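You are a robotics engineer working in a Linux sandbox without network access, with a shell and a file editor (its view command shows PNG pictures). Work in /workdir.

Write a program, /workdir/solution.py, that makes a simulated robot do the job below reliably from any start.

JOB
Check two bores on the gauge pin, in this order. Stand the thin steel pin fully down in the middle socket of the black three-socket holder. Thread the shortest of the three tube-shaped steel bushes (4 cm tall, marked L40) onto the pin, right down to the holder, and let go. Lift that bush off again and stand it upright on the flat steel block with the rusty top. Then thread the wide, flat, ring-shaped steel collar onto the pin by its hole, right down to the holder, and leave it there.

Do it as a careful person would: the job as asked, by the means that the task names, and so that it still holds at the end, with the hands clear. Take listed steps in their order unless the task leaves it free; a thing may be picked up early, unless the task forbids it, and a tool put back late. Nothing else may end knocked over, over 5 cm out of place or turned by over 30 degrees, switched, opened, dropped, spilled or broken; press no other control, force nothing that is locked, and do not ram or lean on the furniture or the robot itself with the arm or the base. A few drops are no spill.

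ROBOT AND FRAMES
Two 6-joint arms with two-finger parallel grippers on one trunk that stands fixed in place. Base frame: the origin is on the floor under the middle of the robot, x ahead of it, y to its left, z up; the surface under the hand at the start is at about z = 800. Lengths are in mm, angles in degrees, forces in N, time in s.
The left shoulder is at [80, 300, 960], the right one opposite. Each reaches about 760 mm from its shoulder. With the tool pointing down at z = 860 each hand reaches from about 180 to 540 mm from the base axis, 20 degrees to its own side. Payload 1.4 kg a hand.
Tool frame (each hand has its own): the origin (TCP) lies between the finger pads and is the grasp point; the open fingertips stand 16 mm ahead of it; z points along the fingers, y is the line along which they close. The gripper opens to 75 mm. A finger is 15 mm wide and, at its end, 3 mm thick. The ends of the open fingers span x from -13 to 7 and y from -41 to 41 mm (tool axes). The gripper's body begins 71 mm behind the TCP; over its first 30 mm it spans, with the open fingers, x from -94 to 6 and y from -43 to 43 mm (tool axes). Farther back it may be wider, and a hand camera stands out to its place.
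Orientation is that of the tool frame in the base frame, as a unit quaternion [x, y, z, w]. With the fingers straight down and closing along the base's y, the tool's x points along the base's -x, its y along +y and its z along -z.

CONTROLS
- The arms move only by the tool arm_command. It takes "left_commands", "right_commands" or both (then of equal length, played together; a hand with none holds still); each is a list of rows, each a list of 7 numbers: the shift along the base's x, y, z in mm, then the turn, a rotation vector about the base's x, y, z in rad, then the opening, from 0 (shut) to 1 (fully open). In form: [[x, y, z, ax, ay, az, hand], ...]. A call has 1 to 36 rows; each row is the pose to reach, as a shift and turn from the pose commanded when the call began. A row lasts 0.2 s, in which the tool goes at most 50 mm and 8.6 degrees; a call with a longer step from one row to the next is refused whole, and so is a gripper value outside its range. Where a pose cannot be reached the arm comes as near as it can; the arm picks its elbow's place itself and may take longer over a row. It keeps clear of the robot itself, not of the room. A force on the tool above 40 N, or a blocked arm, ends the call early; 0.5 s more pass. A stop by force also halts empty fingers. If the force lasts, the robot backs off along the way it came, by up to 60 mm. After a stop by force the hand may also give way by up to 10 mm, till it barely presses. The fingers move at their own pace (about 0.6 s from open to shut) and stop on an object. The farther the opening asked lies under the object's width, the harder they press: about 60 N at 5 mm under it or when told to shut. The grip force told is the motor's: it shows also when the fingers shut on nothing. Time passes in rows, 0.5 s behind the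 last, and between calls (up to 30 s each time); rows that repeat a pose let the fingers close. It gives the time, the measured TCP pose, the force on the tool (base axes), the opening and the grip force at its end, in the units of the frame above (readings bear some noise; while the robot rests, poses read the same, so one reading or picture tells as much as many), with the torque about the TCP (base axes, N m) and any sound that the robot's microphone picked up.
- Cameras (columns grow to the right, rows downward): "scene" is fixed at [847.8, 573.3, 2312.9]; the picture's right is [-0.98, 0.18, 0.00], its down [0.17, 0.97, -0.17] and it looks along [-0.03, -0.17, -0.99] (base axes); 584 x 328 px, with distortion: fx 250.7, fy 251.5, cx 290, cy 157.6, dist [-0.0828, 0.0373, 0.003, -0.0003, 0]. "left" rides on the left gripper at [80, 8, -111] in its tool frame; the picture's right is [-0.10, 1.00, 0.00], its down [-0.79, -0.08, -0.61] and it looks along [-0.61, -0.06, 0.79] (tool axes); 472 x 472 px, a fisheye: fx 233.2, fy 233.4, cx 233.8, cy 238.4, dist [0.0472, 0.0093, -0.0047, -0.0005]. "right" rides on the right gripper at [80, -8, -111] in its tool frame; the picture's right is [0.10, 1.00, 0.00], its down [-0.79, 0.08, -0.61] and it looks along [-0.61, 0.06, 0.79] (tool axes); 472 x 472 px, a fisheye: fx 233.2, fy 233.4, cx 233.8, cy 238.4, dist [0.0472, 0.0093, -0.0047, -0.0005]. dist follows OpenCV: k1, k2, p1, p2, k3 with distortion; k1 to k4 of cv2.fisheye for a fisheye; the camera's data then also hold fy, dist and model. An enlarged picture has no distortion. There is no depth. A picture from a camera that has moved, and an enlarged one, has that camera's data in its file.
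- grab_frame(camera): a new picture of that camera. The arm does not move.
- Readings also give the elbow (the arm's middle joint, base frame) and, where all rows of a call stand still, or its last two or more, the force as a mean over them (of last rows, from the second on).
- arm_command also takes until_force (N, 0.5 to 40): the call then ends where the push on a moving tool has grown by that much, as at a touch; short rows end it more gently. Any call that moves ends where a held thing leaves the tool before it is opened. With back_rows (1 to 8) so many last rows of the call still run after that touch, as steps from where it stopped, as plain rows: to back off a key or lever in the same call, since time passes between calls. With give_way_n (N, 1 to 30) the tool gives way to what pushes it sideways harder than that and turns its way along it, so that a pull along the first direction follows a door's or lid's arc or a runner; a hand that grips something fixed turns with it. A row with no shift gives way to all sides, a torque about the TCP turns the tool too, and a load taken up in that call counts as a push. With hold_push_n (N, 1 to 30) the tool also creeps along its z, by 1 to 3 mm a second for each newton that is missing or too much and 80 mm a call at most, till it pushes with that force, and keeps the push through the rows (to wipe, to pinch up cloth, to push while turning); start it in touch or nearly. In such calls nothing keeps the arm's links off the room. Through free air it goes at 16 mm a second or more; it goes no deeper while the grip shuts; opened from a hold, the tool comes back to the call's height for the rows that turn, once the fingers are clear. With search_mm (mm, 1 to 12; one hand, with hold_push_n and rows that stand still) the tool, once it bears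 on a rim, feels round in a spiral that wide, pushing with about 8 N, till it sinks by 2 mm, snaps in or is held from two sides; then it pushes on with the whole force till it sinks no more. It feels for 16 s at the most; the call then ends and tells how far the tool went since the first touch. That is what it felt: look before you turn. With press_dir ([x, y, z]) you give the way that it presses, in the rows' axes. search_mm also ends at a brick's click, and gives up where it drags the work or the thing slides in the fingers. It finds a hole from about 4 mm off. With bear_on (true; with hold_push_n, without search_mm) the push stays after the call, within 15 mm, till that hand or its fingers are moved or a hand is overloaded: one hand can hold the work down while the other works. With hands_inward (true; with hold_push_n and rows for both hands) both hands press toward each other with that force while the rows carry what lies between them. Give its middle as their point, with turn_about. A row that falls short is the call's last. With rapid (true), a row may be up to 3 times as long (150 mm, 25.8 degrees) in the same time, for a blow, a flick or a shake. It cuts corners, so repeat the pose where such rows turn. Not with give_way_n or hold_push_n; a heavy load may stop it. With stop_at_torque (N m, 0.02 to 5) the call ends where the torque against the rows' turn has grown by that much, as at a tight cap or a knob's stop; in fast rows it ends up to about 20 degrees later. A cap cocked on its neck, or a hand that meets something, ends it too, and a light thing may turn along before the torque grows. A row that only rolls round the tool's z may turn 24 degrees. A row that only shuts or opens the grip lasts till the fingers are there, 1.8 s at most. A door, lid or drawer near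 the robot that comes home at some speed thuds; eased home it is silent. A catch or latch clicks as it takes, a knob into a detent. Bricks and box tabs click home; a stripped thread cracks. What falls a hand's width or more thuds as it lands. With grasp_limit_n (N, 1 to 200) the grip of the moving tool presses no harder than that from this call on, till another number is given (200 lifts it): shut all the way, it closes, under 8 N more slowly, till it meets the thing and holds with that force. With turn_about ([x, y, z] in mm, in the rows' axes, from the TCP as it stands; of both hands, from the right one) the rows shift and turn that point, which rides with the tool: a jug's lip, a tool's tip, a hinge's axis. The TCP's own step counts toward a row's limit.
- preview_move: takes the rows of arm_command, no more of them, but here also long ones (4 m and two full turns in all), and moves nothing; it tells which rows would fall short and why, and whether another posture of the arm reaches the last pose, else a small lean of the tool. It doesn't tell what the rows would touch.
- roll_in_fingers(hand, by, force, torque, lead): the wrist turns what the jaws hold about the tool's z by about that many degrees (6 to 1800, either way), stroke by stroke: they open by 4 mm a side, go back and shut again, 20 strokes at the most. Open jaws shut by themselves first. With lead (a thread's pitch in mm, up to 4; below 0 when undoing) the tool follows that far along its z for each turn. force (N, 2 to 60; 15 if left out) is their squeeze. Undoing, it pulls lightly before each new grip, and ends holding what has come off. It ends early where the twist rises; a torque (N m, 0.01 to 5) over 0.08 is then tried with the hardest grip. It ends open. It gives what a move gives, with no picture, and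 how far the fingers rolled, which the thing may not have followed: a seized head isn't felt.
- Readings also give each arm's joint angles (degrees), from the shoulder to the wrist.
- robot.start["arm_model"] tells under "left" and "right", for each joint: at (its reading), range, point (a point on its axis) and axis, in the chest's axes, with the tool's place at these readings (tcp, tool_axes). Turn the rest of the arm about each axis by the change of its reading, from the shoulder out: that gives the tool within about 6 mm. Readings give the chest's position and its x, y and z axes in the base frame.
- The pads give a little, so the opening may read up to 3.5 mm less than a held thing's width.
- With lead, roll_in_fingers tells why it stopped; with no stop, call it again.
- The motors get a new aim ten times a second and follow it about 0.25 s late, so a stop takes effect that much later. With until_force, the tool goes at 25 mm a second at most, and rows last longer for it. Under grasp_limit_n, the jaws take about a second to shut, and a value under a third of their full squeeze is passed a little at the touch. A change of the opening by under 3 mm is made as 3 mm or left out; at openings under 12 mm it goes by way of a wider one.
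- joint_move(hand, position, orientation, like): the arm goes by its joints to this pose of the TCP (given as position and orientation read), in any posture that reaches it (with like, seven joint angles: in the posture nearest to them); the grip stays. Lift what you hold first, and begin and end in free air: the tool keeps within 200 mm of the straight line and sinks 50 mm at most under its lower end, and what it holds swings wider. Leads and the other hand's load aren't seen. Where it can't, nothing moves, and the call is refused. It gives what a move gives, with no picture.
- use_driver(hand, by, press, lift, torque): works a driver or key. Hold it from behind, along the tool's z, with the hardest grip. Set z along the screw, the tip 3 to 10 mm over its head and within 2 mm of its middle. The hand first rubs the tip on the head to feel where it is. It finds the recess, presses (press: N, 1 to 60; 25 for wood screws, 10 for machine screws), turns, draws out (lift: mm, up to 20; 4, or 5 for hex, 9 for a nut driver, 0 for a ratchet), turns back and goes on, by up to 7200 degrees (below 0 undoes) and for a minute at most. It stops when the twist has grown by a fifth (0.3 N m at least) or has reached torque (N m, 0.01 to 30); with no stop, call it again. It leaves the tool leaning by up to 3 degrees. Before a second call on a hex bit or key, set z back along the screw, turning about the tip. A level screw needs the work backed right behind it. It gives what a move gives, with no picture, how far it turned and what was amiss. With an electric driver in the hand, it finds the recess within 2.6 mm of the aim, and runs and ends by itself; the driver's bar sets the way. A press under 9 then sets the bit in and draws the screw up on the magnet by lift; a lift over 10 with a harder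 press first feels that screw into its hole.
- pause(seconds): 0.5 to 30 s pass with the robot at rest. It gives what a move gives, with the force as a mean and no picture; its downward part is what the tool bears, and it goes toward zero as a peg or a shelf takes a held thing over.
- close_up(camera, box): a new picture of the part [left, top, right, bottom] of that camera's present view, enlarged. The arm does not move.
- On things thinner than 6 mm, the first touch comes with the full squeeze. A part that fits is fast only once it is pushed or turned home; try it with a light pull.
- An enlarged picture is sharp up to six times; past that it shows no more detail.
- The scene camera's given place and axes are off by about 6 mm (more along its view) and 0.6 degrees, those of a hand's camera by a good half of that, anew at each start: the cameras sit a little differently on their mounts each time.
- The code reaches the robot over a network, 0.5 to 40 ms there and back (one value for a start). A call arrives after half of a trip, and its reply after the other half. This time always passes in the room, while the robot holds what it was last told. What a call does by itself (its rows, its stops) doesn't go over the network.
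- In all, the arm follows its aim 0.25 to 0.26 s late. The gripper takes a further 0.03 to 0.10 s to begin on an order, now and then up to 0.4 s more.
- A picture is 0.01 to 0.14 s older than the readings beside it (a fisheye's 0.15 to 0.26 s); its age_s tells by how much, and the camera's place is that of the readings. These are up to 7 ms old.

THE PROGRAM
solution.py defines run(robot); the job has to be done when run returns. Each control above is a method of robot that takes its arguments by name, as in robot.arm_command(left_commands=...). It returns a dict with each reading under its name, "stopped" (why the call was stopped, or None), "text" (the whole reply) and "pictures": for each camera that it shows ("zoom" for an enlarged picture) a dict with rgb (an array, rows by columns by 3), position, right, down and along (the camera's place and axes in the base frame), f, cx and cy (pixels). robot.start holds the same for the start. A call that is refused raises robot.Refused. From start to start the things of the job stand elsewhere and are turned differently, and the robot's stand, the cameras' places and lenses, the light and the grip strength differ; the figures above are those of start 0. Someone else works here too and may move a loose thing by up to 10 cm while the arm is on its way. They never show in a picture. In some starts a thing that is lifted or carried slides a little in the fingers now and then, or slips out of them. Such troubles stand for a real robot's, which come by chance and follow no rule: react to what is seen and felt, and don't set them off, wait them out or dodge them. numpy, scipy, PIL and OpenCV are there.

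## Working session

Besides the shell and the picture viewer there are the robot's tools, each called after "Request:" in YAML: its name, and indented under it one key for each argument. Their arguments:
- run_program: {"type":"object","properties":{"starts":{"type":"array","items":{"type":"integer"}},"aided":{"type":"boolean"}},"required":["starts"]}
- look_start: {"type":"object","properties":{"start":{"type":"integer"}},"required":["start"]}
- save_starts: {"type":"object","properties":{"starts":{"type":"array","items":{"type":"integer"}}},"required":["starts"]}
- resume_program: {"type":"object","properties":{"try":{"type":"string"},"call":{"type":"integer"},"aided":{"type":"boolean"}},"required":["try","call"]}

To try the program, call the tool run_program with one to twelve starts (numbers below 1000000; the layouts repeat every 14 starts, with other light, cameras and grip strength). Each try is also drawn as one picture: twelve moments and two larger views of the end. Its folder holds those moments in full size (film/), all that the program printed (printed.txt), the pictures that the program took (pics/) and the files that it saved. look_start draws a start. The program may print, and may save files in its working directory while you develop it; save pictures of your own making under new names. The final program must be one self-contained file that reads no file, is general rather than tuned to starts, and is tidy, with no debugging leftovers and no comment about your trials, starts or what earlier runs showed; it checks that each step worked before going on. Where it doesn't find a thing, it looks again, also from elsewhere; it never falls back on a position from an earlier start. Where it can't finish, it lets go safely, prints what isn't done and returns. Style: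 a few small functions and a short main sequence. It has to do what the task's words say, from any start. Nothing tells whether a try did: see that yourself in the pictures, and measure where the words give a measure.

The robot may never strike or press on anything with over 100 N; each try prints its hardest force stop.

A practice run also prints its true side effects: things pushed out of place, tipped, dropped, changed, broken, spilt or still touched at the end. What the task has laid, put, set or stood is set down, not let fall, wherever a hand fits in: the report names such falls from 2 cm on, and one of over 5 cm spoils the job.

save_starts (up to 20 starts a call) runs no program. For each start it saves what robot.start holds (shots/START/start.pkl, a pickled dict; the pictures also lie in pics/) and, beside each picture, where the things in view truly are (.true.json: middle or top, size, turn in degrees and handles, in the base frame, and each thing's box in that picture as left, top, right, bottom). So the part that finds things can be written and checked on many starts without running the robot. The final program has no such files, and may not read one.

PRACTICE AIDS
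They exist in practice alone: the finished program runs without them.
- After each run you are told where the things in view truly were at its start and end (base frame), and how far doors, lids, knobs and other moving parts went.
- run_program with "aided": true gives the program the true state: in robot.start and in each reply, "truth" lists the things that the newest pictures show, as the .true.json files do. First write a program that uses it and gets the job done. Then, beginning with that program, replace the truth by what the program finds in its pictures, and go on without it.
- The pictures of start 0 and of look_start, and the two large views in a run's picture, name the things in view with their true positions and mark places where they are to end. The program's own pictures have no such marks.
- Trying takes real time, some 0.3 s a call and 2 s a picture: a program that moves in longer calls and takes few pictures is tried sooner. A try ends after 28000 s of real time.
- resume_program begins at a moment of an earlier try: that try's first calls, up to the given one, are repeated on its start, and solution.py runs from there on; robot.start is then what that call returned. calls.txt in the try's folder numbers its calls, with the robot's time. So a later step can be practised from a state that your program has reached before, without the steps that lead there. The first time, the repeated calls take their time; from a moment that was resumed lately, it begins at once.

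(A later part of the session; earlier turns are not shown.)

```bash
cd /workdir; cat src/b_arm.py; cat src/c_bench.py
```

```text
# -------------------------------------------------------------------- arms

def tool_axes(yaw, pitch):
    """Fingers down, leaning outward by pitch, heading along yaw (degrees)."""
    return Rotation.from_euler("yz", [180 - pitch, yaw], degrees=True).as_matrix()


def hand_points(gap):
    """Points on the fingers (gap mm apart), the body and the camera, in tool axes."""
    y = gap / 2
    rims = [[(6.5, y + 22, -50), (6.5, y + 7, -9), (6.5, y + 3, 16), (-6.5, y + 3, 16),
             (-36, y + 12, -25), (-90, y + 22, -45), (-94, 0, -71)],
            [(6.5, y, 16), (-6.5, y, 16), (-36, y, -25), (-90, y, -45)],
            [(60, 28, -95), (100, 28, -95), (100, 0, -95)],
            [(100, 28, -95), (100, 28, -130), (100, 0, -130)]]
    points = np.vstack([line(p, q)[::4, :3] for rim in rims for p, q in zip(rim, rim[1:])])
    return np.vstack([points, points * [1, -1, 1]])


OPEN_HAND = hand_points(75)


def aloft(hand, grip):
    """The pose above the hand's in which hand and load clear everything on the table."""
    lowest = min(carry(hand, OPEN_HAND)[:, 2].min(), (hand @ grip)[2, 3])
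    return moved(hand, UP * max(0, SAFE - lowest))


class Chain:
    """An arm's kinematics, for many poses at once."""

    def __init__(self, start, side):
        model, chest = start["arm_model"][side], np.array(start["chest position"])
        self.free = np.ptp(model["range"], axis=1) > 0
        self.home, self.limits = (np.radians(model[key])[self.free] for key in ("at", "range"))
        self.points = np.array(model["point"])[self.free] + chest
        self.axes = np.array(model["axis"])[self.free]
        self.tool = pose(model["tcp"] + chest, np.transpose(model["tool_axes"]))

    def forward(self, joints):
        """Tool positions, rotations and Jacobians (a radian counts as 200 mm)."""
        rotation, shift = np.tile(np.eye(3), (len(joints), 1, 1)), np.zeros((len(joints), 3))
        axes, points = [], []
        for axis, point, angles in zip(self.axes, self.points, (joints - self.home).T):
            axes.append(rotation @ axis)
            points.append(rotation @ point + shift)
            rotation = rotation @ turn(np.outer(angles, axis))
            shift = points[-1] - rotation @ point
        tip = rotation @ self.tool[:3, 3] + shift
        jacobian = np.dstack([np.c_[np.cross(a, tip - p), 200 * a] for a, p in zip(axes, points)])
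        return tip, rotation @ self.tool[:3, :3], jacobian

    def strain(self, positions, rotations):
        """A cost per pose: near 0 if it is easy to reach, large if out of reach."""
        joints = np.tile(self.home, (len(positions), 1))
        for _ in range(25):
            tip, rotation, jacobian = self.forward(joints)
            twist = Rotation.from_matrix(rotations @ rotation.swapaxes(1, 2)).as_rotvec()
            miss, back = np.c_[positions - tip, 200 * twist], jacobian.swapaxes(1, 2)
            step = np.linalg.solve(back @ jacobian + 100 * np.eye(6), back @ miss[..., None])[..., 0]
            step /= np.maximum(1, abs(step).max(1, keepdims=True) / 0.4)
            joints = np.clip(joints + step, *self.limits.T)
        room = np.degrees(abs(joints[..., None] - self.limits).min(2))
        wanted = np.array([10, 10, 65, 20, 20, 15])
        return 2 * norm(miss, axis=1) + 15 * (np.maximum(0, 1 - room / wanted) ** 2).sum(1)


class Arm:
    """An arm whose pose is its reading, corrected by what its camera last saw."""

    def __init__(self, robot, side):
        self.robot, self.side, self.reply = robot, side, robot.start
        self.sign = 1 if side == "left" else -1
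        self.chain, self.lens = Chain(robot.start, side), robot.start["pictures"][side]
        self.offset, self.lean = np.zeros(3), np.eye(3)
        self.mount = inv(self.pose) @ camera_pose(self.lens)
        self.gap, self.held, self.grip = 75, None, None
        self.aim = self.read("position")

    def read(self, name):
        return np.array(self.reply[f"{self.side}_{name}"])

    @property
    def pose(self):
        rotation = Rotation.from_quat(self.read("orientation")).as_matrix()
        return pose(self.read("position") + self.offset, self.lean @ rotation)

    @property
    def load(self):
        """The pose of the thing in the fingers."""
        return self.pose @ self.grip

    @property
    def lead(self):
        """How far the command lies beyond the tool."""
        return self.aim - self.read("position")

    def holds(self):
        return bool(self.held) and abs(self.read("gripper_width") + 1 - 2 * self.held.radius) < 3

    def correct(self, seen, true):
        """Take in that what was seen at one pose truly is at another."""
        fix, before = true @ inv(seen), self.pose[:3, 3]
        self.offset = self.offset + carry(fix, before) - before
        self.lean = fix[:3, :3] @ self.lean

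    def strain(self, goals):
        return self.chain.strain(goals[:, :3, 3] - self.offset, self.lean.T @ goals[:, :3, :3])

    def follow(self, *goals, step=40):
        """Move along straight lines through the goals, by up to step mm a row."""
        start, rows = self.pose, [np.zeros(6)]
        for goal in goals:
            last, end = rows[-1], np.r_[goal[:3, 3] - start[:3, 3], turn_between(start, goal)]
            count = int(max(norm((end - last)[:3]) / step, norm((end - last)[3:]) / 0.12)) + 1
            rows += list(np.linspace(last, end, count + 1)[1:])
        commands = [[*map(float, row), self.gap / 75] for row in rows[1:] + rows[-1:]]
        self.reply = self.robot.arm_command(**{f"{self.side}_commands": commands})
        self.aim = self.aim + rows[-1][:3]
        if self.reply["stopped"]:
            raise Trouble(f"the {self.side} arm was stopped: {self.reply['stopped']}")

    def reach(self, goal, step=10):
        """Move to a goal and make up for the lag of the soft joints."""
        for _ in range(4):
            self.follow(goal, step=step)
            if norm(goal[:3, 3] - self.pose[:3, 3]) < 1.2:
                break

    def jaws(self, gap):
        self.gap = gap
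        self.follow(self.pose)

    def aloft(self, goal):
        return aloft(goal, self.grip if self.held else np.eye(4))

    def travel(self, goal):
        """Go over the things to above a goal and wait till the arm is at rest."""
        self.follow(self.aloft(self.pose), self.aloft(goal), step=30)
        for _ in range(5):
            before = self.read("position")
            self.reply = self.robot.pause(seconds=0.5)
            if norm(self.read("position") - before) < 1:
                break

    def park(self):
        self.travel(pose([230, 400 * self.sign, 960], tool_axes(30 * self.sign, 0)))

    def view(self, things, margin):
        """An enlarged picture of the things and of margin mm around them."""
        camera = self.pose @ self.mount
        local = np.vstack([carry(inv(camera) @ where, shape.edges((inv(where) @ camera)[:3, 3])[:, :3])
                           for shape, where in things])
        aside = norm(local[:, :2], axis=1, keepdims=True) + 1e-6
        pixels = self.lens["f"] * np.arctan2(aside, local[:, 2:]) * local[:, :2] / aside
        pixels += [self.lens["cx"], self.lens["cy"]]
        half = np.ptp(pixels, axis=0).max() / 2 + self.lens["f"] * margin / norm(local, axis=1).mean()
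        half = np.clip(half, 40, 130)
        middle = np.clip((pixels.min(0) + pixels.max(0)) / 2, half + 10, len(self.lens["rgb"]) - half - 10)
        return View(zoom(self.robot, self.side, middle - half, middle + half), camera)

    def calibrate(self):
        """Find how the camera truly sits on the hand, from the fingers in its picture."""
        view = self.view([(Fingers(), self.pose)], 3)
        quality, fingers = view.find(Fingers(), self.pose, (5, 0.5), 8)
        if quality > FOUND:
            self.mount = inv(fingers) @ view.camera


# --------------------------------------------------------------- the bench

class Bench:
    """Where the things are, and the two arms."""

    def __init__(self, robot):
        self.robot = robot
        self.arms = [Arm(robot, "left"), Arm(robot, "right")]
        self.places, self.others, self.misses, self.seats = {}, [], [], {}

    def where(self, shape):
        if shape not in self.seats:
            return self.places[shape]
        base, height = self.seats[shape]
        return moved(self.places[base], UP * height)

    def obstacles(self, but):
        return self.others + [(shape, self.where(shape))
                              for shape in {*self.places, *self.seats} - {but}]

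    def views(self):
        """The fixed camera's view, then the hands' views from place after place."""
        yield scene_view(self.robot), (10, 2)
        for arm in self.arms:
            for x, y in ((380, 240), (450, 220), (450, 50), (380, 30)):
                arm.travel(pose([x, y * arm.sign, 980], tool_axes(-10 * arm.sign, 20)))
                yield arm.view([(BLOCK, upright(x + 20, y * arm.sign))], 100), (15, 4)
            arm.park()

    def survey(self, *wanted):
        """Find the things on the table anew, looking on until the wanted ones are there."""
        for arm in self.arms:
            arm.park()
        busy = {*self.seats, *(arm.held for arm in self.arms)}
        wanted = {*wanted, *(base for base, _ in self.seats.values())} - busy
        finds = [(0.5, shape, where) for shape, where in self.places.items()]
        for view, slack in self.views():
            for shape in {HOLDER, BLOCK, STUB, PIN, COLLAR} - busy | {BUSH}:
                for score, where in view.scan(shape, slack):
                    score -= 0.15 * sum(s is shape and apart(where, w) < 35 for s, w in self.misses)
                    if score > 0.5:
                        finds.append((score - norm(where[:2, 3]) / 4000, shape, where))
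            self.sort_out(finds, busy)
            note("survey", {s.name: w[:2, 3].round().tolist() for s, w in self.places.items()}, [w[:2, 3].round().tolist() for s, w in self.others], view=view, fits=self.places.items())
            if wanted <= {*self.places}:
                return
        raise Trouble("not found: " + ", ".join(shape.name for shape in wanted - {*self.places}))

    def sort_out(self, finds, busy):
        """Give each shape its best find, the bases first; further bushes count as obstacles."""
        self.places, self.others = {}, []
        for _, shape, where in sorted(finds, key=lambda find: (isinstance(find[1], Tube), -find[0])):
            where = upright(*where[:2, 3], yaw_of(where))
            taken = any(other.distance(carry(inv(at), where[:3, 3])) < 8
                        for other, at in [*self.places.items(), *self.others])
            if not taken and shape not in {*self.places, *busy}:
                self.places[shape] = where
            elif not taken and shape is BUSH:
                self.others.append((BUSHES[-1], where))

    def best_pose(self, arm, shape, where, grip):
        """The cost and the hand's pose that best hold a thing at a place, turning it freely."""
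        heading = np.arctan2(*(where[:2, 3] - arm.chain.points[0, :2])[::-1])
        asides = np.radians(np.arange(-70, 71, 10))
        spins = heading + asides - yaw_of(inv(grip)) + np.pi
        goals = np.array([moved(pose(where[:3, 3]), 0, UP * spin) @ inv(grip) for spin in spins])
        cost = self.cost(arm, shape, goals, grip) + 2 * asides ** 2
        return cost.min(), goals[cost.argmin()]

    def cost(self, arm, shape, goals, grip):
        """How hard each pose of the hand is to reach, and how near it comes to other things."""
        above = np.array([aloft(goal, grip) for goal in goals])
        cost = arm.strain(np.vstack([goals, above])).reshape(2, -1).max(0)
        hand = hand_points(gap_for(shape))
        points = np.array([carry(goal, hand) for goal in goals])
        cost += 10 * np.exp((TABLE - points[:, hand[:, 2] < -20, 2].min(1)) / 8)
        for other, at in self.obstacles(shape):
            cost += 10 * np.exp(-other.distance(carry(inv(at), points)).min(1) / 5)
        return cost

    def plan(self, shape, target):
        """The arm and the grip that best serve both to pick a thing and to put it."""
        options = []
        for arm in self.arms:
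            for pitch in range(0, 46, 5):
                grip = inv(pose(UP * GRIP_HEIGHT[shape], tool_axes(0, pitch)))
                costs = (self.best_pose(arm, shape, self.where(shape), grip)[0],
                         self.best_pose(arm, shape, target, leaned(shape, grip))[0])
                options.append((sum(costs) + pitch / 20, arm, grip))
        cost, arm, grip = min(options, key=lambda option: option[0])
        note("plan", shape.name, arm.side, round(cost, 1), "pitch", np.degrees(np.arccos(-grip[2, 2])).round())
        return arm, grip

    def spot(self, arm, shape):
        """A first, wide look at a thing after travelling there."""
        where = self.where(shape)
        view = arm.view([(shape, where)], 50)
        quality, seen = view.find(shape, view.find(shape, where, (10, 6), 55, 240)[1], (5, 3), 6)
        if shape is HOLDER:
            about = upright(0, 0, np.pi, 0)
            other = view.fit(shape, seen @ about, (3, 2))
            if other[0] > quality:
                quality, seen = other
                where = self.places[shape] = where @ about
        note("spot", shape.name, quality, view=view, fits=[(shape, seen)], diff=(where, seen))
        if quality < FOUND:
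            self.reject(shape)
        arm.correct(seen, stood(shape, where, seen))

    def reject(self, shape):
        self.misses.append((shape, self.where(shape)))
        self.forget(shape)
        raise Trouble(f"the {shape.name} is not where it seemed to be")

    def forget(self, shape):
        self.places.pop(shape, None)
        self.seats.pop(shape, None)

    def look(self, arm, shape, load=True):
        """Correct the arm's pose by a thing close by, and its grip by the thing it holds."""
        things = [(shape, self.where(shape))] + [(arm.held, arm.load) for _ in [0] if arm.held and load]
        view = arm.view(things, 8)
        seen = [track(view, s, where) for s, where in things]
        note("look", np.array([view.fit(s, w, (.1, .1))[0] for (s, _), w in zip(things, seen)]), view=view, fits=[(s, w) for (s, _), w in zip(things, seen)], diffs=[(a[1], b) for a, b in zip(things, seen)])
        if arm.held and load:
            arm.grip = inv(arm.pose) @ seen[1]
        arm.correct(seen[0], stood(shape, things[0][1], seen[0]))


def gap_for(shape):
    return min(75, 2 * shape.radius + 24)


def leaned(shape, grip):
    """The grip to plan with so that the pin comes to its socket leaning toward the robot."""
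    return moved(grip, 0, [0, LEAN * (shape is PIN), 0])


def stood(shape, where, seen):
    """A thing's place, with a round thing turned as it was seen."""
    return pose(where[:3, 3], righted(seen)[:3, :3]) if isinstance(shape, Tube) else where


def track(view, shape, guess):
    quality, seen = view.find(shape, guess, (3, 2), 10, tries=24)
    if quality < FOUND:
        note("lost", shape.name, quality, view=view, fits=[(shape, seen)], diff=(guess, seen))
        raise Trouble(f"lost sight of the {shape.name}")
    return seen
```

```bash
cd /workdir; cat src/d_steps.py; cat dev.py; cat ed.py; cat lib.py; cat solution.py
```

```text
# ---------------------------------------------------------------- handling

def pick(bench, arm, shape, grip):
    _, goal = bench.best_pose(arm, shape, bench.where(shape), grip)
    arm.gap = gap_for(shape)
    arm.travel(goal)
    bench.spot(arm, bench.seats[shape][0] if shape in bench.seats else shape)
    _, goal = bench.best_pose(arm, shape, bench.where(shape), grip)
    arm.reach(moved(goal, UP * (shape.height - GRIP_HEIGHT[shape] + 28)))
    bench.look(arm, shape)
    for _ in range(4):
        arm.reach(goal)
        bench.look(arm, shape)
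        note("grasp error", arm.pose[:3, 3] - goal[:3, 3])
        if norm(arm.pose[:3, 3] - goal[:3, 3]) < 2.5:
            break
    else:
        raise Trouble(f"the fingers don't get round the {shape.name}")
    if shape is BUSH and shape not in bench.seats and is_longer(arm, bench.where(shape)):
        bench.reject(shape)
    arm.held, arm.grip = shape, inv(arm.pose) @ bench.where(shape)
    bench.forget(shape)
    arm.jaws(0)
    note("width", arm.read("gripper_width"))
    if not arm.holds():
        raise Trouble(f"missed the {shape.name}")
    arm.follow(arm.aloft(arm.pose), step=10)


def is_longer(arm, where):
    """Whether the bush between the open fingers looks more like one of the longer two."""
    things = [(bush, moved(where, UP * (BUSH.height - bush.height))) for bush in BUSHES]
    view = arm.view(things, 5)
    qualities = [view.fit(bush, at, (1, 1))[0] for bush, at in things]
    note("lengths", np.array(qualities), view=view, fits=things[:1])
    return max(qualities) > qualities[0] + 0.01


def check_grip(arm):
    """Find the held thing in the fingers, where it may have slid."""
    view = arm.view([(arm.held, arm.load)], 20)
    quality, seen = view.find(arm.held, arm.load, (4, 6), 18)
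    note("grip", quality, view=view, fits=[(arm.held, seen)], diff=(arm.load, seen))
    if quality < FOUND:
        raise Trouble(f"can't see the {arm.held.name} in the fingers")
    arm.grip = inv(arm.pose) @ seen


def lower(bench, arm, base, foot, entry, room):
    """Lower the held thing's foot to a point in short steps, steering by sight.

    It passes the height of entry only within room mm of the middle.
    Returns the lead that the arm had in free air.
    """
    free = arm.lead
    for _ in range(30):
        bench.look(arm, base)
        height, aside = arm.load[2, 3], apart(arm.load, pose(foot))
        if height > entry + 3:
            free = arm.lead
        pressed = (free - arm.lead)[2]
        note("lower", arm.load[:3, 3] - foot, np.degrees(arm.load[:2, 2]), arm.read("force"), arm.lead - free)
        if height - foot[2] < (3 if pressed > 6 else 0.8) and aside < room + 3:
            return free
        if pressed > 14:
            break
        if height < entry - 2:
            goal = max(height - 12, foot[2] - 1.5)
        elif aside < room:
            goal = max(height - 10, min(entry + 2, height - 4), foot[2] - 1.5)
        else:
            goal = min(height, max(height - 10, (height + entry + 4) / 2))
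        upright_hand = righted(arm.pose @ leaned(arm.held, arm.grip))[:3, :3]
        arm.follow(pose([*foot[:2], goal], upright_hand) @ inv(leaned(arm.held, arm.grip)), step=5)
    raise Trouble(f"the {arm.held.name} doesn't go down on the {base.name}")


def dip(bench, arm, mouth, inward):
    """Slide the leaning pin's low edge along the socket's mouth till it catches."""
    for _ in range(14):
        miss = mouth - arm.load[:3, 3]
        short, height = miss @ inward, -miss[2]
        note("dip", np.array([short, miss @ arm.pose[:3, 1], height]), arm.read("force"), arm.lead)
        if short < 1.2 and height < -0.5:
            return
        if short < -0.8:
            break
        ahead = min(2, 4 - short) if height < 1.5 else -short
        shift = miss * [1, 1, 0] + ahead * inward - UP * (height + 1 if height > 1.2 else 0.7)
        arm.follow(moved(arm.pose, shift), step=2)
        bench.look(arm, HOLDER, load=False)
    raise Trouble("the pin doesn't catch in the socket")


def sink(bench, arm, mouth, floor):
    """Right the dipped pin about the socket's mouth and let it down."""
    for drop in (3, 4, 6, 6, 6, 5, 4, 3):
        left = arm.load[2, 3] - floor
        if left < 1:
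            break
        righting = turn_between(arm.load, righted(arm.load))
        shares = np.linspace(0, 1, int(norm(righting) / 0.025) + 2)[1:]
        arm.follow(*(moved(swung(arm.pose, mouth, righting * share), -UP * min(drop, left + 1) * share)
                     for share in shares), step=2)
        bench.look(arm, HOLDER, load=False)
        note("sink", arm.load[:3, 3] - mouth, np.degrees(arm.load[:2, 2]), arm.read("force"), arm.lead)
    if arm.load[2, 3] > mouth[2] - 10:
        raise Trouble("the pin doesn't go down its socket")


def put(bench, arm, base, height):
    shape, seat = arm.held, moved(bench.where(base), UP * height)
    check_grip(arm)
    arm.travel(bench.best_pose(arm, shape, seat, leaned(shape, arm.grip))[1])
    bench.spot(arm, base)
    check_grip(arm)
    if shape is PIN:
        mouth, inward = seat[:3, 3] + UP * (base.height - height), np.cross(UP, arm.pose[:3, 1])
        free = lower(bench, arm, base, mouth - 4.5 * inward + 0.7 * UP, mouth[2], 2.5)
        dip(bench, arm, mouth, inward)
        sink(bench, arm, mouth, seat[2, 3])
    elif base is HOLDER:
        top = bench.where(PIN)[2, 3] + PIN.height
        free = lower(bench, arm, base, seat[:3, 3], top, (shape.bore - PIN.radius) / 2)
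    else:
        free = lower(bench, arm, base, seat[:3, 3], seat[2, 3], 4)
    arm.follow(moved(arm.pose, free - arm.lead))
    arm.held, bench.seats[shape] = None, (base, height)
    arm.jaws(gap_for(shape))
    arm.follow(arm.aloft(arm.pose), step=10)
    check_seat(bench, arm, shape)


def check_seat(bench, arm, shape):
    """See that a thing stands where it was put."""
    base, height = bench.seats[shape]
    shown = Tube(shape.name, shape.tone, shape.radius, shape.bore, shape.height + height - base.height)
    view = arm.view([(base, bench.where(base)), (shape, bench.where(shape))], 20)
    _, under = view.find(base, bench.where(base), (6, 3), 20)
    guess = under @ pose(UP * base.height)
    quality, seen = view.find(shown, guess, (3, 0.5), 15)
    note("seat", shape.name, _, quality, view=view, fits=[(base, under), (shown, seen)], diff=(guess, seen))


# ------------------------------------------------------------------ the job

def transfer(bench, shape, base, height):
    """Take a thing and stand it on a base, with its foot so high over the base's."""
    for _ in range(4):
        arm = next((arm for arm in bench.arms if arm.held), None)
        try:
            if not arm or base not in bench.places:
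                bench.survey(shape, base)
            if not arm:
                arm, grip = bench.plan(shape, moved(bench.where(base), UP * height))
                pick(bench, arm, shape, grip)
            put(bench, arm, base, height)
            return True
        except Trouble as trouble:
            print(trouble)
            note("TROUBLE", trouble)
            if arm and not arm.holds():
                arm.held = None
                arm.jaws(gap_for(shape))
            if arm:
                arm.follow(arm.aloft(arm.pose), step=10)
    return False


STEPS = [("stand the pin in the middle socket", PIN, HOLDER, 6),
         ("thread the L40 bush onto the pin", BUSH, HOLDER, HOLDER.height),
         ("stand that bush on the block", BUSH, BLOCK, BLOCK.height),
         ("thread the collar onto the pin", COLLAR, HOLDER, HOLDER.height)]


def run(robot):
    bench = Bench(robot)
    for arm in bench.arms:
        arm.park()
        arm.calibrate()
    steps = list(STEPS)
    while steps and transfer(bench, *steps[0][1:]):
        steps.pop(0)
    for arm in bench.arms:
        arm.park()
    print("Not done: " + "; ".join(step[0] for step in steps) if steps else "Done.")
"""development harness: loads src/*.py into one namespace with a note() logger"""
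import sys,time,pickle,glob,numpy as np,cv2
np.set_printoptions(precision=2, suppress=True, linewidth=200)
NS={}; SHOTS=[]; STATE={'n':0,'clock':0}
def fmt(a): return '%.2f'%a if isinstance(a,(float,np.floating)) else str(a)
def note(*a,quiet=False,view=None,fits=(),diff=None,diffs=()):
    if quiet: return
    out=[fmt(x) for x in a]
    for w,s in list(diffs)+([diff] if diff else []):
        out.append('d%s r%s'%((s[:3,3]-w[:3,3]).round(1),np.degrees(NS['turn_between'](w,s)).round(1)))
    if view is not None:
        im=view.rgb.astype(np.uint8).copy()
        for sh,w in fits:
            for u,v in view.outline(sh,w)[1]:
                if abs(u)+abs(v)<1e4: cv2.circle(im,(int(u*8),int(v*8)),6,(0,255,0),-1,cv2.LINE_AA,3)
        cv2.putText(im,'%d %s'%(STATE['n'],' '.join(out[:3]))[:40],(4,14),0,.5,(255,255,0)); cv2.imwrite('v%03d.jpg'%STATE['n'],im[:,:,::-1])
        SHOTS.append((STATE['n'],view.rgb.astype(np.uint8),view.camera,view.f,view.centre,[(sh.name,w) for sh,w in fits],[w for w,_ in list(diffs)+([diff] if diff else [])]))
    print('[%d %.0fs]'%(STATE['n'],STATE['clock']),*out,file=open('notes.txt','a'))
def load(extra=''):
    src=''.join(open(f).read() for f in sorted(glob.glob('/workdir/src/[a-z]_*.py')))+extra
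    NS.clear(); NS['note']=note; exec(compile(src,'job','exec'),NS); return NS
class Rec:
    def __init__(s,robot):
        s.r=robot; s.start=robot.start; s.log=[('start',{},robot.start)]; s.Refused=robot.Refused; STATE['n']=0; SHOTS.clear()
    def __getattr__(s,n):
        f=getattr(s.r,n)
        def g(**k):
            t=time.time(); r=f(**k); STATE[n]=STATE.get(n,0)+time.time()-t; STATE['n']+=1; STATE['clock']=r.get('clock',STATE['clock'])
            s.log.append((n,k,{a:b for a,b in r.items() if a!='pictures' or k.get('camera')=='scene'})); return r
        return g
    def save(s):
        pickle.dump(s.log,open('log.pkl','wb')); pickle.dump(SHOTS,open('shots.pkl','wb'))
def shots(run): return {s[0]:s for s in pickle.load(open(glob.glob(f'/workdir/runs/{run}*/shots.pkl')[0],'rb'))}
def toview(s): return NS['View']({'rgb':s[1],'f':s[3],'cx':s[4][0],'cy':s[4][1]},s[2])
def shape(name): return next(v for v in [*NS.values(),*NS['BUSHES']] if getattr(v,'name',None)==name)
def crop(v,fits,centre,half,k):
    u,w=v.project(np.array(centre)).astype(int); P=np.pad(v.rgb.astype(np.uint8),((half*2,)*2,(half*2,)*2,(0,0)))
    im=cv2.resize(P[w+half:w+3*half,u+half:u+3*half],None,fx=k,fy=k,interpolation=cv2.INTER_CUBIC)
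    for sh,O in fits:
        for a,b in (v.outline(sh,O)[1]-[u-half,w-half]+.5)*k-.5: cv2.circle(im,(int(a*8),int(b*8)),8,(0,255,0),-1,cv2.LINE_AA,3)
    return im
def edit(f,*pairs):
    s=open(f).read()
    for a,b in pairs:
        assert a in s,a
        s=s.replace(a,b)
    open(f,'w').write(s)
import numpy as np, cv2, pickle, json
from scipy.spatial.transform import Rotation as Rot
np.set_printoptions(precision=2, suppress=True, linewidth=160)
def pose(R=np.eye(3), p=(0,0,0)):
    T=np.eye(4); T[:3,:3]=R; T[:3,3]=p; return T
def rot(v): return Rot.from_rotvec(v).as_matrix()
def rv(R): return Rot.from_matrix(R[:3,:3]).as_rotvec()
inv=np.linalg.inv
def tool(yaw,pitch):
    return rot([0,0,np.radians(yaw)])@rot([0,np.radians(180-pitch),0])
class Kin:
    def __init__(s,start,hand):
        m=start['arm_model'][hand]; k=[0,1,3,4,5,6]
        s.at=np.radians(m['at'])[k]; s.rng=np.radians(m['range'])[k]
        c=np.array(start['chest position'])
        s.pt=np.array(m['point'])[k]+c; s.ax=np.array(m['axis'])[k]
        s.T=pose(Rot.from_matrix(np.array(m['tool_axes']).T).as_matrix(),np.array(m['tcp'])+c)
    def fk(s,q):
        T=np.eye(4); A=[];P=[]
        for a,p,d in zip(s.ax,s.pt,q-s.at):
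            A.append(T[:3,:3]@a);P.append(T[:3,:3]@p+T[:3,3])
            R=cv2.Rodrigues(a*d)[0]; T=T@pose(R,p-R@p)
        return T@s.T,np.array(A),np.array(P)
    def ik(s,G,q=None):
        q=s.at.copy() if q is None else q.copy()
        for i in range(60):
            T,A,P=s.fk(q)
            e=np.r_[G[:3,3]-T[:3,3],200*cv2.Rodrigues(G[:3,:3]@T[:3,:3].T)[0].ravel()]
            if np.linalg.norm(e)<.3: break
            J=np.vstack([np.cross(A,T[:3,3]-P).T,200*A.T])
            d=np.linalg.solve(J.T@J+100*np.eye(6),J.T@e)
            q=np.clip(q+d*min(1,.4/abs(d).max()),*s.rng.T)
        return q,np.linalg.norm(e)
class Rec:
    def __init__(s,robot):
        s.r=robot; s.start=robot.start; s.log=[('start',{},robot.start)]; s.Refused=robot.Refused
    def __getattr__(s,n):
        f=getattr(s.r,n)
        def g(**k):
            r=f(**k); s.log.append((n,k,r)); return r
        return g
    def save(s):
        pickle.dump(s.log,open('log.pkl','wb'))
class Arm:
    def __init__(s,robot,hand):
        s.r=robot; s.h=hand; s.last=robot.start; s.open=1.
    @property
    def T(s): return pose(Rot.from_quat(s.last[s.h+'_orientation']).as_matrix(),s.last[s.h+'_position'])
    def by(s,d,w=(0,0,0),step=40,hold=0,**k):
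        d=np.array(d,float);w=np.array(w,float)
        n=max(1,int(np.ceil(max(np.linalg.norm(d)/step,np.linalg.norm(w)/.12))))
        rows=[[*(d*i/n),*(w*i/n),s.open] for i in range(1,n+1)]; rows+=[rows[-1]]*hold
        s.last=s.r.arm_command(**{s.h+'_commands':[[float(x) for x in r] for r in rows]},**k); return s.last
    def to(s,G,**k):
        T=s.T; return s.by(G[:3,3]-T[:3,3],rv(G[:3,:3]@T[:3,:3].T),**k)
    def zoom(s,u,v,w):
        return s.r.close_up(camera=s.h,box=[int(u-w),int(v-w),int(u+w),int(v+w)])['pictures']['zoom']
def load(run,n):
    import glob
    f=glob.glob(f'{run}/pics/{n:03d}_*.json')[0]
    p={k:(np.array(v) if isinstance(v,list) else v) for k,v in json.load(open(f)).items()}
    p['rgb']=cv2.imread(f[:-4]+'png')[:,:,::-1].copy(); return p
def sheet(ims,cols,name='tmp/a.png',scale=1):
    h=max(i.shape[0] for i in ims);w=max(i.shape[1] for i in ims)
    ims=[np.pad(i,((0,h-i.shape[0]),(0,w-i.shape[1]),(0,0))) for i in ims]
    while len(ims)%cols: ims.append(ims[0]*0)
    o=np.vstack([np.hstack(ims[j:j+cols]) for j in range(0,len(ims),cols)])
    if scale!=1: o=cv2.resize(o,None,fx=scale,fy=scale,interpolation=cv2.INTER_AREA if scale<1 else cv2.INTER_CUBIC)
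    cv2.imwrite(name,o[:,:,::-1])

def getlog(run):
    import glob
    return pickle.load(open(glob.glob(f'/workdir/runs/{run}*/log.pkl')[0] if not str(run).startswith('runs') else run+'/log.pkl','rb'))
def pic(log,n): return list(log[n][2]['pictures'].values())[0]
def truth(i):
    d={}
    for c in ['scene','left','right']:
        for t in json.load(open(f'/workdir/shots/{i%14}/pics/000_{c}.true.json'))['things']:
            n=t['name']
            if n=='steel bush': n+=str(int(t['size'][2]))
            d[n]=t
    return d
def camT(p): return pose(Rot.from_matrix(np.array([p['right'],p['down'],p['along']]).T).as_matrix(),p['position'])
def stitch(ps):
    f=ps[0]['f']
    lo=np.min([[-p['cx']/p['f'],-p['cy']/p['f']] for p in ps],0)*f
    hi=np.max([[(p['rgb'].shape[1]-p['cx'])/p['f'],(p['rgb'].shape[0]-p['cy'])/p['f']] for p in ps],0)*f
    W,H=(hi-lo).astype(int); out=np.zeros((H,W,3),np.uint8)
    for p in ps:
        k=f/p['f']
        M=np.array([[k,0,-lo[0]-k*p['cx']],[0,k,-lo[1]-k*p['cy']]])
        cv2.warpAffine(p['rgb'],M,(int(W),int(H)),out,flags=cv2.INTER_LINEAR,borderMode=cv2.BORDER_TRANSPARENT)
    return dict(ps[0],rgb=out,f=f,cx=-lo[0],cy=-lo[1])
import sys; sys.path.insert(0,'/workdir')
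import dev,time
NS=dev.load()
def run(robot):
    R=dev.Rec(robot); t=time.time()
    try: NS['run'](R)
    finally: R.save(); print(round(time.time()-t),dev.STATE['n'])
```

```bash
cd /workdir; ls runs | tail -30; cat runs/019*46*/notes.txt | cut -c1-200; ls runs/019*46*; cat tmp/t25.py
```

```text
009_start5
010_start14
010_start16
010_start18
010_start19
010_start21
010_start22
010_start24
010_start25
010_start26
011_start28
012_start30
013_start30
014_start30
015_start32
015_start33
015_start39
016_start42
016_start43
016_start45
017_start42
017_start43
017_start45
017_start46
018_start42
019_start42
020_start42
020_start43
020_start47
020_start48
import sys,pickle; sys.path.insert(0,'/workdir')
import dev,lib,time
globals().update(dev.load())
class R: start=pickle.load(open('shots/0/start.pkl','rb'))
names={HOLDER:'pin holder',BLOCK:'flat steel block',PIN:'gauge pin',COLLAR:'steel collar',BUSH:'steel bush40',STUB:'flanged stub'}
def bench(i):
    T=lib.truth(i); b=Bench(R)
    b.places={s:upright(*T[n]['centre'][:2],np.radians(T[n]['yaw'])) for s,n in names.items() if n in T}
    b.others=[(BUSHES[-1],upright(*T[n]['centre'][:2])) for n in ('steel bush50','steel bush60')]
    return b
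if __name__=='__main__':
  for i in range(14):
    b=bench(i); out=[]; t=time.time()
    for _,s,base,h in STEPS:
        tg=moved(b.where(base),UP*h); arm,grip=b.plan(s,tg)
        c1,g1=b.best_pose(arm,s,b.where(s),grip); c2,g2=b.best_pose(arm,s,tg,leaned(s,grip))
        out.append('%s p%2.0f %4.1f %4.1f y%4.0f%4.0f'%(arm.side[0],np.degrees(np.arccos(-grip[2,2])),c1,c2,np.degrees(yaw_of(g1)+np.pi*2)%360-180,np.degrees(yaw_of(g2)+np.pi*2)%360-180))
        b.forget(s); b.seats[s]=(base,h)
    print('%2d'%i,' | '.join(out),round(time.time()-t))cat: 'runs/019*46*/notes.txt': No such file or directory
ls: cannot access 'runs/019*46*': No such file or directory
```

```bash
cd /workdir; cat runs/020*48*/notes.txt | cut -c1-190 | tail -90; nproc
```

```text
[164 206s] lower [-1.57 -0.9  15.36] [0.84 0.84] [ 0.9  0.4 -0.3] [1.56 0.39 5.72]
[166 207s] look [0.66 0.58] d[ 0.  -0.   0.1] r[-0.   0.1 -0. ] d[-0.4 -0.5  0.6] r[ 1.5 -1.1  1.7]
[166 207s] lower [0.7 1.2 7. ] [-1.35 -1.68] [ 0.8  0.3 -0.6] [ 0.53 -1.23  2.6 ]
[168 209s] look [0.65 0.67] d[-0.4 -0.3 -0.2] r[-0.4  0.8 -0.2] d[ 0.   0.1 -0.6] r[-1.5  1.2 -2.1]
[168 209s] lower [ 0.25 -0.17  0.56] [-0.64  0.5 ] [-3.3 -4.5 -1.9] [ 0.77 -0.62  0.11]
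[172 213s] seat bush L40 0.61 0.70 d[0.2 0.7 0.1] r[ 0.3 -0.2 -0.1]
[184 222s] survey {'block': [527.0, 137.0], 'holder': [428.0, 98.0], 'collar': [467.0, -91.0], "stub's flange": [619.0, 266.0]} [[655.0, -137.0], [620.0, -222.0]]
[184 222s] plan bush L40 left 4.00 pitch 25.00
[187 235s] spot holder 0.76 d[ 7.4 -2.3  0.2] r[ 0.1 -0.   1.2]
[192 240s] look [0.83] d[0.5 1.  0.2] r[0.2 0.4 0. ]
[197 245s] look [0.86] d[ 0.2 -0.2  0.3] r[-0.4  0.3 -0. ]
[197 245s] grasp error [-0.52  0.39 -1.39]
[198 247s] width 39.2
[200 249s] grip 0.78 d[-0.5  0.7  0. ] r[0.  0.1 0. ]
[203 252s] spot block 0.81 d[-0.7 -4.6 -0. ] r[-1.1  0.2 -0.1]
[204 252s] grip 0.79 d[ 0.1 -0.1 -0.1] r[-0.   0.1  0. ]
[205 252s] look [0.77 0.75] d[ 0.4  0.1 -0.2] r[ 0.3 -0.4  0.1] d[ 0.1 -0.1 -0.1] r[-0.1  0.1  2.8]
[205 252s] lower [ 0.73  2.22 66.86] [-0.34 -0.65] [-6.   1.3 -3.4] [0. 0. 0.]
[207 255s] look [0.77 0.73] d[ 0.2  0.4 -0.1] r[-0.1  0.1 -0.1] d[ 0.  0. -0.] r[ 0.  -0.1  0. ]
[207 255s] lower [ 1.74 -0.71 62.69] [-0.65 -0.16] [ 0.4  0.8 -0.9] [0. 0. 0.]
[209 256s] look [0.69 0.74] d[-1.   0.7 -0.7] r[0.7 1.1 0.2] d[-0.  0.  0.] r[-0.1 -0.1  2.9]
[209 256s] lower [-1.36 -0.28 51.94] [-1.08  0.72] [ 1.3 -1.1 -1.1] [0. 0. 0.]
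[211 258s] look [0.67 0.74] d[0.2 0.2 0.5] r[ 0.1 -0.2  0.1] d[-0.1 -0.   0.1] r[-0.  -0.1  0. ]
[211 258s] lower [-1.51 -0.26 39.21] [0.52 0.43] [-7.2  1.4 -4.3] [0. 0. 0.]
[213 260s] look [0.68 0.74] d[-0.3 -0.5 -0.6] r[ 0.1 -0.  -0.1] d[-0.1  0.  -0. ] r[ 0.   0.1 -0. ]
[213 260s] lower [ 3.01 -0.88 35.67] [-0.31  0.54] [ 0.1 -0.3 -0.7] [0. 0. 0.]
[215 262s] look [0.66 0.71] d[-0.8 -1.1  0.1] r[-0.8  0.5 -0.7] d[-0.1  0.   0.1] r[-0.  -0.1  0.2]
[215 262s] lower [ 0.19  1.45 24.26] [-0.27 -0.94] [ 0.6 -0.6  0.3] [0. 0. 0.]
[217 263s] look [0.69 0.71] d[-0.   0.3 -0.6] r[-0.1 -0.2  0. ] d[-0.1  0.   0. ] r[ 0.  -0.   2.6]
[217 263s] lower [-0.5   0.84 12.57] [-0.08 -0.57] [ 5.6 -3.   0. ] [0. 0. 0.]
[219 265s] look [0.69 0.71] d[0.2 0.2 0.6] r[ 0.1 -0.2  0.2] d[ 0.1  0.  -0. ] r[ 0. -0.  0.]
[219 265s] lower [-0.27 -0.22  2.68] [-0.05 -0.13] [ 0.1 -0.3 -1. ] [ 0.44  0.22 -0.7 ]
[221 266s] look [0.68 0.66] d[ 0.3  0.2 -0.2] r[ 0.4 -0.2  0.4] d[ 0.1 -0.1 -0. ] r[-0. -0. -0.]
[221 266s] lower [ 1.62 -1.01  1.59] [-0.24  0.47] [ 0.  -0.6  0.3] [-1.07  1.2  -3.4 ]
[223 267s] look [0.68 0.66] d[-0.2 -0.4 -0.3] r[-0.4  0.3 -0.4] d[-0.1 -0.  -0. ] r[-0.  0. -0.]
[223 267s] lower [ 1.66 -0.81  1.54] [-0.61  0.12] [-3.   0.1 -0.2] [-2.58  1.89 -6.19]
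[227 271s] seat bush L40 0.70 0.70 d[ 1.7 -0.9  0.7] r[0.3 0.3 0. ]
[239 279s] survey {'holder': [425.0, 101.0], 'block': [527.0, 137.0], 'collar': [467.0, -91.0], "stub's flange": [619.0, 266.0]} [[655.0, -138.0], [620.0, -222.0]]
[239 279s] plan collar right 3.50 pitch 35.00
[242 294s] spot collar 0.60 d[ 1.1 -1.1 -3. ] r[-0.4 -0.2 -7.3]
[245 299s] look [0.93] d[-0.6  0.5 -0.2] r[ 0.2 -0.1 -1.2]
[250 303s] look [0.93] d[-0.  -0.2  0.4] r[-0.1  0.1  0. ]
[250 303s] grasp error [-0.81 -0.21 -3.12]
[255 307s] look [0.92] d[0.1 0.3 0.1] r[-0.  -0.   0.9]
[255 307s] grasp error [-1.21 -0.22 -0.34]
[256 309s] width 58.9
[258 311s] grip 0.87 d[-0.1  0.4 -0. ] r[ 0.1 -0.  -0. ]
[262 316s] spot holder 0.77 d[-1.7 -0.8  3.5] r[ 0.2 -0.4  0.1]
[263 316s] grip 0.82 d[-0. -0. -0.] r[-0.  0.  0.]
[264 316s] look [0.73 0.67] d[-0.1 -0.2  0. ] r[-0.1  0.2 -0. ] d[ 0.   0.2 -0.1] r[ 0.1  0.1 -0.4]
[264 316s] lower [11.9   0.44 68.64] [ 1.21 -1.05] [-5.2 -5.2 -4.8] [0. 0. 0.]
[266 320s] look [0.65 0.74] d[0.3 0.2 1. ] r[ 0.1 -0.5 -0.1] d[ 0.1  0.2 -0.1] r[-0.  -0.1 -0.5]
[266 320s] lower [-2.96 -0.75 47.84] [1.28 0.64] [ 7.4  5.4 -3.7] [0. 0. 0.]
[268 322s] look [0.67 0.72] d[-0.1  0.5  0.5] r[1.  0.4 0.2] d[-0.  -0.   0.1] r[ 0.1 -0.  -0. ]
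[268 322s] lower [-2.02  0.03 38.01] [-0.11  1.21] [ 4.6  3.1 -2.8] [ 1.5   0.52 -0.45]
[270 323s] look [0.63 0.74] d[ 1.9 -1.8 -1. ] r[-0.9 -0.2 -0.4] d[-0.   0.1 -0.1] r[-0.1  0.1  1.7]
[270 323s] lower [-1.98  1.85 35.67] [ 0.09 -0.65] [ 3.9  2.8 -2.9] [ 1.86 -0.65 -1.18]
[272 325s] look [0.63 0.73] d[-0.1 -0.7 -0.3] r[-0.   0.1  0.2] d[-0. -0.  0.] r[ 0.  -0.   1.7]
[272 325s] lower [-1.64  0.46 32.15] [-0.18 -0.33] [-1.1 -0.5 -3.6] [ 3.51 -0.36 -1.36]
[274 326s] look [0.62 0.75] d[0.5 0.7 0.5] r[1.1 0.  0.1] d[-0.1 -0.1  0. ] r[-0.   0.1  0. ]
[274 326s] lower [-0.5   0.9  27.31] [-0.6  0.4] [ 1.2  2.5 -0.9] [ 3.71 -0.7  -8.95]
[276 328s] look [0.65 0.75] d[-0.2  0.3 -0.6] r[-0.1  0.2 -0.1] d[ 0.  -0.1  0. ] r[-0. -0. -0.]
[276 328s] lower [ 1.62  0.62 23.56] [-0.81 -0.08] [ 0.2 -0.4 -0.8] [  2.34  -1.75 -16.56]
[276 328s] TROUBLE the collar doesn't go down on the holder
[278 330s] grip 0.85 d[0. 0. 0.] r[ 0.  -0.1  0. ]
[281 333s] spot holder 0.77 d[ 0.2 -1.3  0.6] r[-1.  -0.5 -0. ]
[282 333s] grip 0.82 d[-0.  -0.2  0.1] r[-0.  0.  0.]
[283 333s] look [0.74 0.69] d[-0.2 -0.1 -0. ] r[-0.1  0.3 -0. ] d[ 0.   0.2 -0.1] r[ 0.1  0.1 -0.4]
[283 333s] lower [ 1.86  1.2  64.42] [ 0.51 -0.8 ] [ 2.8  2.8 -3.1] [0. 0. 0.]
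[285 336s] look [0.69 0.7 ] d[-0.9  1.   0.2] r[ 0.2 -0.2  0.2] d[ 0.1  0.3 -0.1] r[ 0.  -0.   1.7]
[285 336s] lower [ 0.27 -1.95 54.84] [ 0.51 -0.28] [ 5.2  4.1 -1.6] [0. 0. 0.]
[287 338s] look [0.67 0.72] d[-0.9  1.1 -0.2] r[0.  0.1 0.1] d[-0.  -0.1  0. ] r[-0.  -0.  -0.5]
[287 338s] lower [ 2.25 -1.51 48.38] [-0.4  -0.43] [ 3.6  1.8 -2.6] [0. 0. 0.]
[289 340s] look [0.65 0.74] d[-0.2  0.  -0.2] r[-0. -0. -0.] d[-0. -0. -0.] r[ 0.   0.  -0.5]
[289 340s] lower [-0.6   0.73 42.59] [-0.67 -0.32] [ 3.9  2.3 -2.3] [0. 0. 0.]
[291 341s] look [0.65 0.74] d[ 0.7 -0.8 -0.2] r[-0.1  0.  -0.1] d[ 0. -0.  0.] r[-0. -0. -0.]
[291 341s] lower [-1.55 -0.01 42.27] [-0.35 -0.19] [ 0.4  0.6 -3. ] [0. 0. 0.]
[293 342s] look [0.64 0.73] d[ 0.9 -0.7  0.5] r[ 1.   0.1 -0.1] d[0. 0. 0.] r[ 0. -0. -0.]
[293 342s] lower [-0.91  2.24 37.92] [-0.19  0.89] [-4.8 -3.7 -3.3] [-0.13 -0.22 -0.46]
[295 343s] look [0.65 0.71] d[ 0.3 -0.4 -0.2] r[-0.   0.1  0.1] d[-0.1  0.   0. ] r[-0.   0.1 -0. ]
[295 343s] lower [ 0.45  3.2  35.42] [-0.16  0.21] [ 0.8  2.2 -1.2] [-0.95 -3.09 -1.78]
[297 345s] look [0.61 0.74] d[ 0.2  0.5 -0.6] r[-1.  -0.1 -0.4] d[ 0.  -0.2  0.1] r[-0.  -0.1  0. ]
[297 345s] lower [-2.38 -4.66 23.42] [ 0.89 -0.51] [ 0.9  2.3 -2.6] [ 1.06 -0.26  6.82]
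[299 347s] look [0.66 0.73] d[-1.5  1.1 -0.2] r[1.  0.2 0.5] d[-0.   0.1 -0. ] r[0.  0.1 0. ]
[299 347s] lower [ 3.12  0.23 23.65] [-0.41 -0.26] [-1.1 -0.2 -1.2] [-0.69 -0.21 -5.17]
[301 348s] look [0.59 0.77] d[-0.6  0.8 -0.4] r[-0.   0.1  0.1] d[ 0.  -0.1  0.1] r[ 0.  -0.1 -0.5]
[301 348s] lower [ 1.96 -1.73 10.53] [-0.55  0.32] [-5.3 -4.6 -2.5] [-1.96  0.45 -3.56]
[303 350s] look [0.61 0.72] d[-0.3  1.1  0.6] r[ 0.3 -0.1 -0.2] d[ 0.   0.1 -0. ] r[-0. -0. -0.]
[303 350s] lower [ 2.14 -1.09  0.06] [-0.42  0.37] [ 1.1  0.2 -0.7] [-3.52  0.57 -5.67]
[307 354s] seat collar 0.60 0.64 d[ 1.7 -1.7 -0.4] r[ 0.3  0.2 -0. ]
2
```

```bash
cd /workdir; grep -E "lower|dip|sink|TROUBLE|seat" runs/020*47*/notes.txt | cut -c1-150 | sed -n 1,75p
```

```text
[31 48s] lower [-1.45  4.79 65.85] [-7.72  6.  ] [ 1.6 -2.  -0.2] [0. 0. 0.]
[33 52s] lower [ 2.77  1.04 64.9 ] [-8.75  6.75] [ 2.7 -1.9  0.5] [0. 0. 0.]
[35 54s] lower [ 0.56 -0.46 56.73] [-8.    6.31] [0.9 0.7 0.4] [0. 0. 0.]
[37 55s] lower [-0.64  0.85 46.48] [-7.86  5.7 ] [ 0.9  1.7 -0.2] [0. 0. 0.]
[39 57s] lower [ 0.26  0.14 36.28] [-7.84  5.68] [0.2 0.2 0.1] [0. 0. 0.]
[41 59s] lower [-0.06  0.41 23.34] [-7.9   5.79] [ 2.4 -0.5  0.2] [0. 0. 0.]
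[43 61s] lower [ 0.02  0.4  16.29] [-8.37  6.16] [ 0.2 -0.1  0.7] [0. 0. 0.]
[45 62s] lower [-1.18  1.12  2.85] [-7.73  5.65] [-2.2  1.8 -1.1] [0. 0. 0.]
[47 64s] lower [ 2.06 -1.84  1.34] [-8.39  6.3 ] [ 2.1 -2.2  0.5] [-1.23  0.84 -1.26]
[49 65s] lower [ 0.53 -1.48 -0.14] [-8.15  6.31] [-0.8  0.7 -0.2] [-2.03  2.37 -0.77]
[49 65s] dip [5.81 0.88 0.56] [-0.8  0.7 -0.2] [0.31 0.42 0.36]
[51 67s] dip [5.76 0.85 0.53] [ 4.1 -2.7  1.1] [-2.77  2.61 -0.44]
[53 68s] dip [3.2  0.57 0.15] [ 3.7 -3.3  1. ] [-3.47  3.18 -0.64]
[55 70s] dip [ 0.5   0.24 -2.27] [ 3.8 -3.2  0.2] [-3.33  3.33  0.96]
[57 72s] sink [-0.23 -0.03 -5.59] [0.1  0.06] [-4.1  2.6 -0.8] [ 1.45 -0.28  0.65]
[59 74s] sink [-0.11 -0.33 -7.37] [ 0.21 -0.44] [-2.3  1.   0.9] [ 1.27 -0.13 -1.65]
[61 76s] sink [ -0.01  -0.45 -13.05] [0.08 0.01] [ 1.  -1.6  0.9] [ 1.21  0.11 -2.25]
[63 78s] sink [  0.1   -0.41 -17.74] [-0.   0.1] [ 0.5 -0.1  0.7] [ 0.96  0.1  -3.45]
[65 80s] sink [  0.09  -0.38 -22.44] [0.06 0.04] [-0.2 -0.2  0.9] [ 0.96  0.14 -4.65]
[67 81s] sink [  0.08  -0.38 -23.91] [0.06 0.04] [ 0.2 -0.2  1.8] [ 0.73  0.32 -5.71]
[71 86s] seat pin 0.88 0.87 d[-1.1  0.7  1.4] r[ 0.3 -0.1  0.7]
[101 129s] lower [ 3.06  3.04 68.3 ] [-0.48 -0.48] [-1.4 -1.8 -4.5] [0. 0. 0.]
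[103 133s] lower [ 0.69  0.38 56.36] [-0.09 -0.1 ] [ 0.3  1.6 -3.4] [0. 0. 0.]
[105 135s] lower [-0.09 -0.59 47.4 ] [0.07 0.03] [ 2.8  4.  -0.8] [0. 0. 0.]
[107 136s] lower [ 0.04 -0.42 40.85] [-0.03 -0.12] [ 2.3  2.9 -1.6] [0. 0. 0.]
[109 138s] lower [ 0.23 -0.23 39.5 ] [-0.07 -0.18] [-0.9 -2.  -1.9] [0. 0. 0.]
[111 139s] lower [ 1.67  1.45 39.38] [-0.36 -0.56] [ 2.3  0.7 -1.2] [0. 0. 0.]
[113 140s] lower [ 0.4   0.01 37.87] [-0.08 -0.21] [-1.1 -2.2 -2.1] [-0.6   0.22 -2.62]
[115 142s] lower [ 0.72  0.37 35.22] [-0.17 -0.33] [-0.1  0.1 -0.5] [-0.76 -0.2  -3.83]
[117 143s] lower [-0.37 -0.82 30.75] [ 0.11 -0.03] [ 0.6 -0.3 -1. ] [-0.5   0.69 -3.54]
[119 144s] lower [ 0.34  0.79 20.24] [-0.16  0.14] [-0.9 -1.4 -0.7] [-0.08 -0.48 -3.94]
[121 146s] lower [-0.46  0.32  6.89] [-0.04  0.2 ] [ 0.5  0.  -0.6] [ 0.26 -0.94 -3.34]
[123 148s] lower [-0.19  0.66  0.08] [-0.2   0.05] [-0.4 -0.3  0.1] [-0.26 -0.35 -4.83]
[127 152s] seat bush L40 0.75 0.71 d[-0.3  0.6 -0.2] r[ 0.4 -0.6  0.5]
[154 195s] lower [-0.77 -6.03 67.98] [-1.38  0.18] [-6.3  2.3 -4.3] [0. 0. 0.]
[156 199s] lower [ 0.71  0.07 59.99] [ 0.1 -0.4] [-5.1  2.6 -3.8] [0. 0. 0.]
[158 201s] lower [ 0.68  0.25 49.48] [ 0.43 -0.02] [ 1.4 -1.4 -0.6] [0. 0. 0.]
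[160 202s] lower [-3.15  3.55 33.71] [-0.9   1.86] [ 4.7 -3.5 -1.5] [0. 0. 0.]
[162 204s] lower [ 1.88  2.72 30.15] [-0.59  0.47] [-6.4  4.  -3.9] [0. 0. 0.]
[164 206s] lower [ 1.47 -0.48 24.18] [0.24 0.71] [-1.9  2.2 -2.4] [0. 0. 0.]
[166 207s] lower [ 1.05 -3.64 12.66] [-0.12 -2.1 ] [ 1.7  0.1 -1.2] [0. 0. 0.]
[168 209s] lower [-0.96 -3.51  1.2 ] [-0.82 -0.83] [ 3.6 -3.   2.1] [-0.09  2.16  1.81]
[170 210s] lower [-0.91 -3.35  1.82] [-0.82  1.03] [ 2.  -2.3  2.3] [ 0.87  5.17 -0.99]
[172 211s] lower [ 0.34 -0.54  2.65] [-0.15  2.2 ] [-6.5  1.4 -0.7] [ 0.77  5.63 -4.09]
[174 213s] lower [5.14 1.59 2.47] [-0.38  0.73] [-5.5  2.9  0.1] [-3.49  4.61 -8.06]
[178 218s] seat bush L40 0.71 0.78 d[6.9 0.8 0.6] r[ 0.3 -0.3  0.2]
[210 258s] lower [ 7.49  0.98 70.98] [ 0.4 -0.8] [-5.3 -5.  -5.2] [0. 0. 0.]
[212 261s] lower [ 0.52 -0.53 53.87] [1.12 0.24] [ 3.9  3.4 -1.2] [0. 0. 0.]
[214 263s] lower [-0.96 -1.71 40.95] [0.44 0.3 ] [ 2.4  0.1 -3.1] [0. 0. 0.]
[216 264s] lower [-0.38  0.64 39.24] [-0.35 -0.18] [ 4.4  3.9 -2.9] [0. 0. 0.]
[218 265s] lower [-0.63  0.44 38.18] [-0.35 -0.15] [-1.1 -2.2 -4.1] [ 0.9  -0.27 -2.79]
[220 267s] lower [-0.61  0.68 38.24] [-0.31 -0.2 ] [-1.3 -1.1 -2.8] [ 0.86 -0.16 -6.79]
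[222 268s] lower [-0.42  0.9  38.14] [-0.32 -0.25] [-2.8 -2.6 -2.5] [  1.08  -0.67 -10.48]
[224 269s] lower [ 0.17  2.1  34.61] [-0.14 -0.28] [-2.5 -1.4 -1.8] [  0.61  -2.28 -10.68]
[226 270s] lower [-0.17  1.75 31.7 ] [-0.03  0.02] [-1.9 -1.1 -1.5] [  0.39  -3.67 -11.87]
[228 272s] lower [-0.73 -0.26 21.2 ] [0.03 0.18] [-1.  -0.1 -1.4] [  0.97  -3.42 -13.27]
[230 274s] lower [0.58 0.12 8.77] [-0.36  1.16] [ 0.1  1.2 -2.1] [  0.5   -3.23 -13.58]
[232 275s] lower [ 0.01 -1.64 -1.11] [0.11 0.66] [2.2 2.9 1.5] [  0.65  -2.08 -13.77]
[236 280s] seat collar 0.61 0.78 d[-2.5 -4.7 -0.9] r[0.2 0.2 0.2]
```

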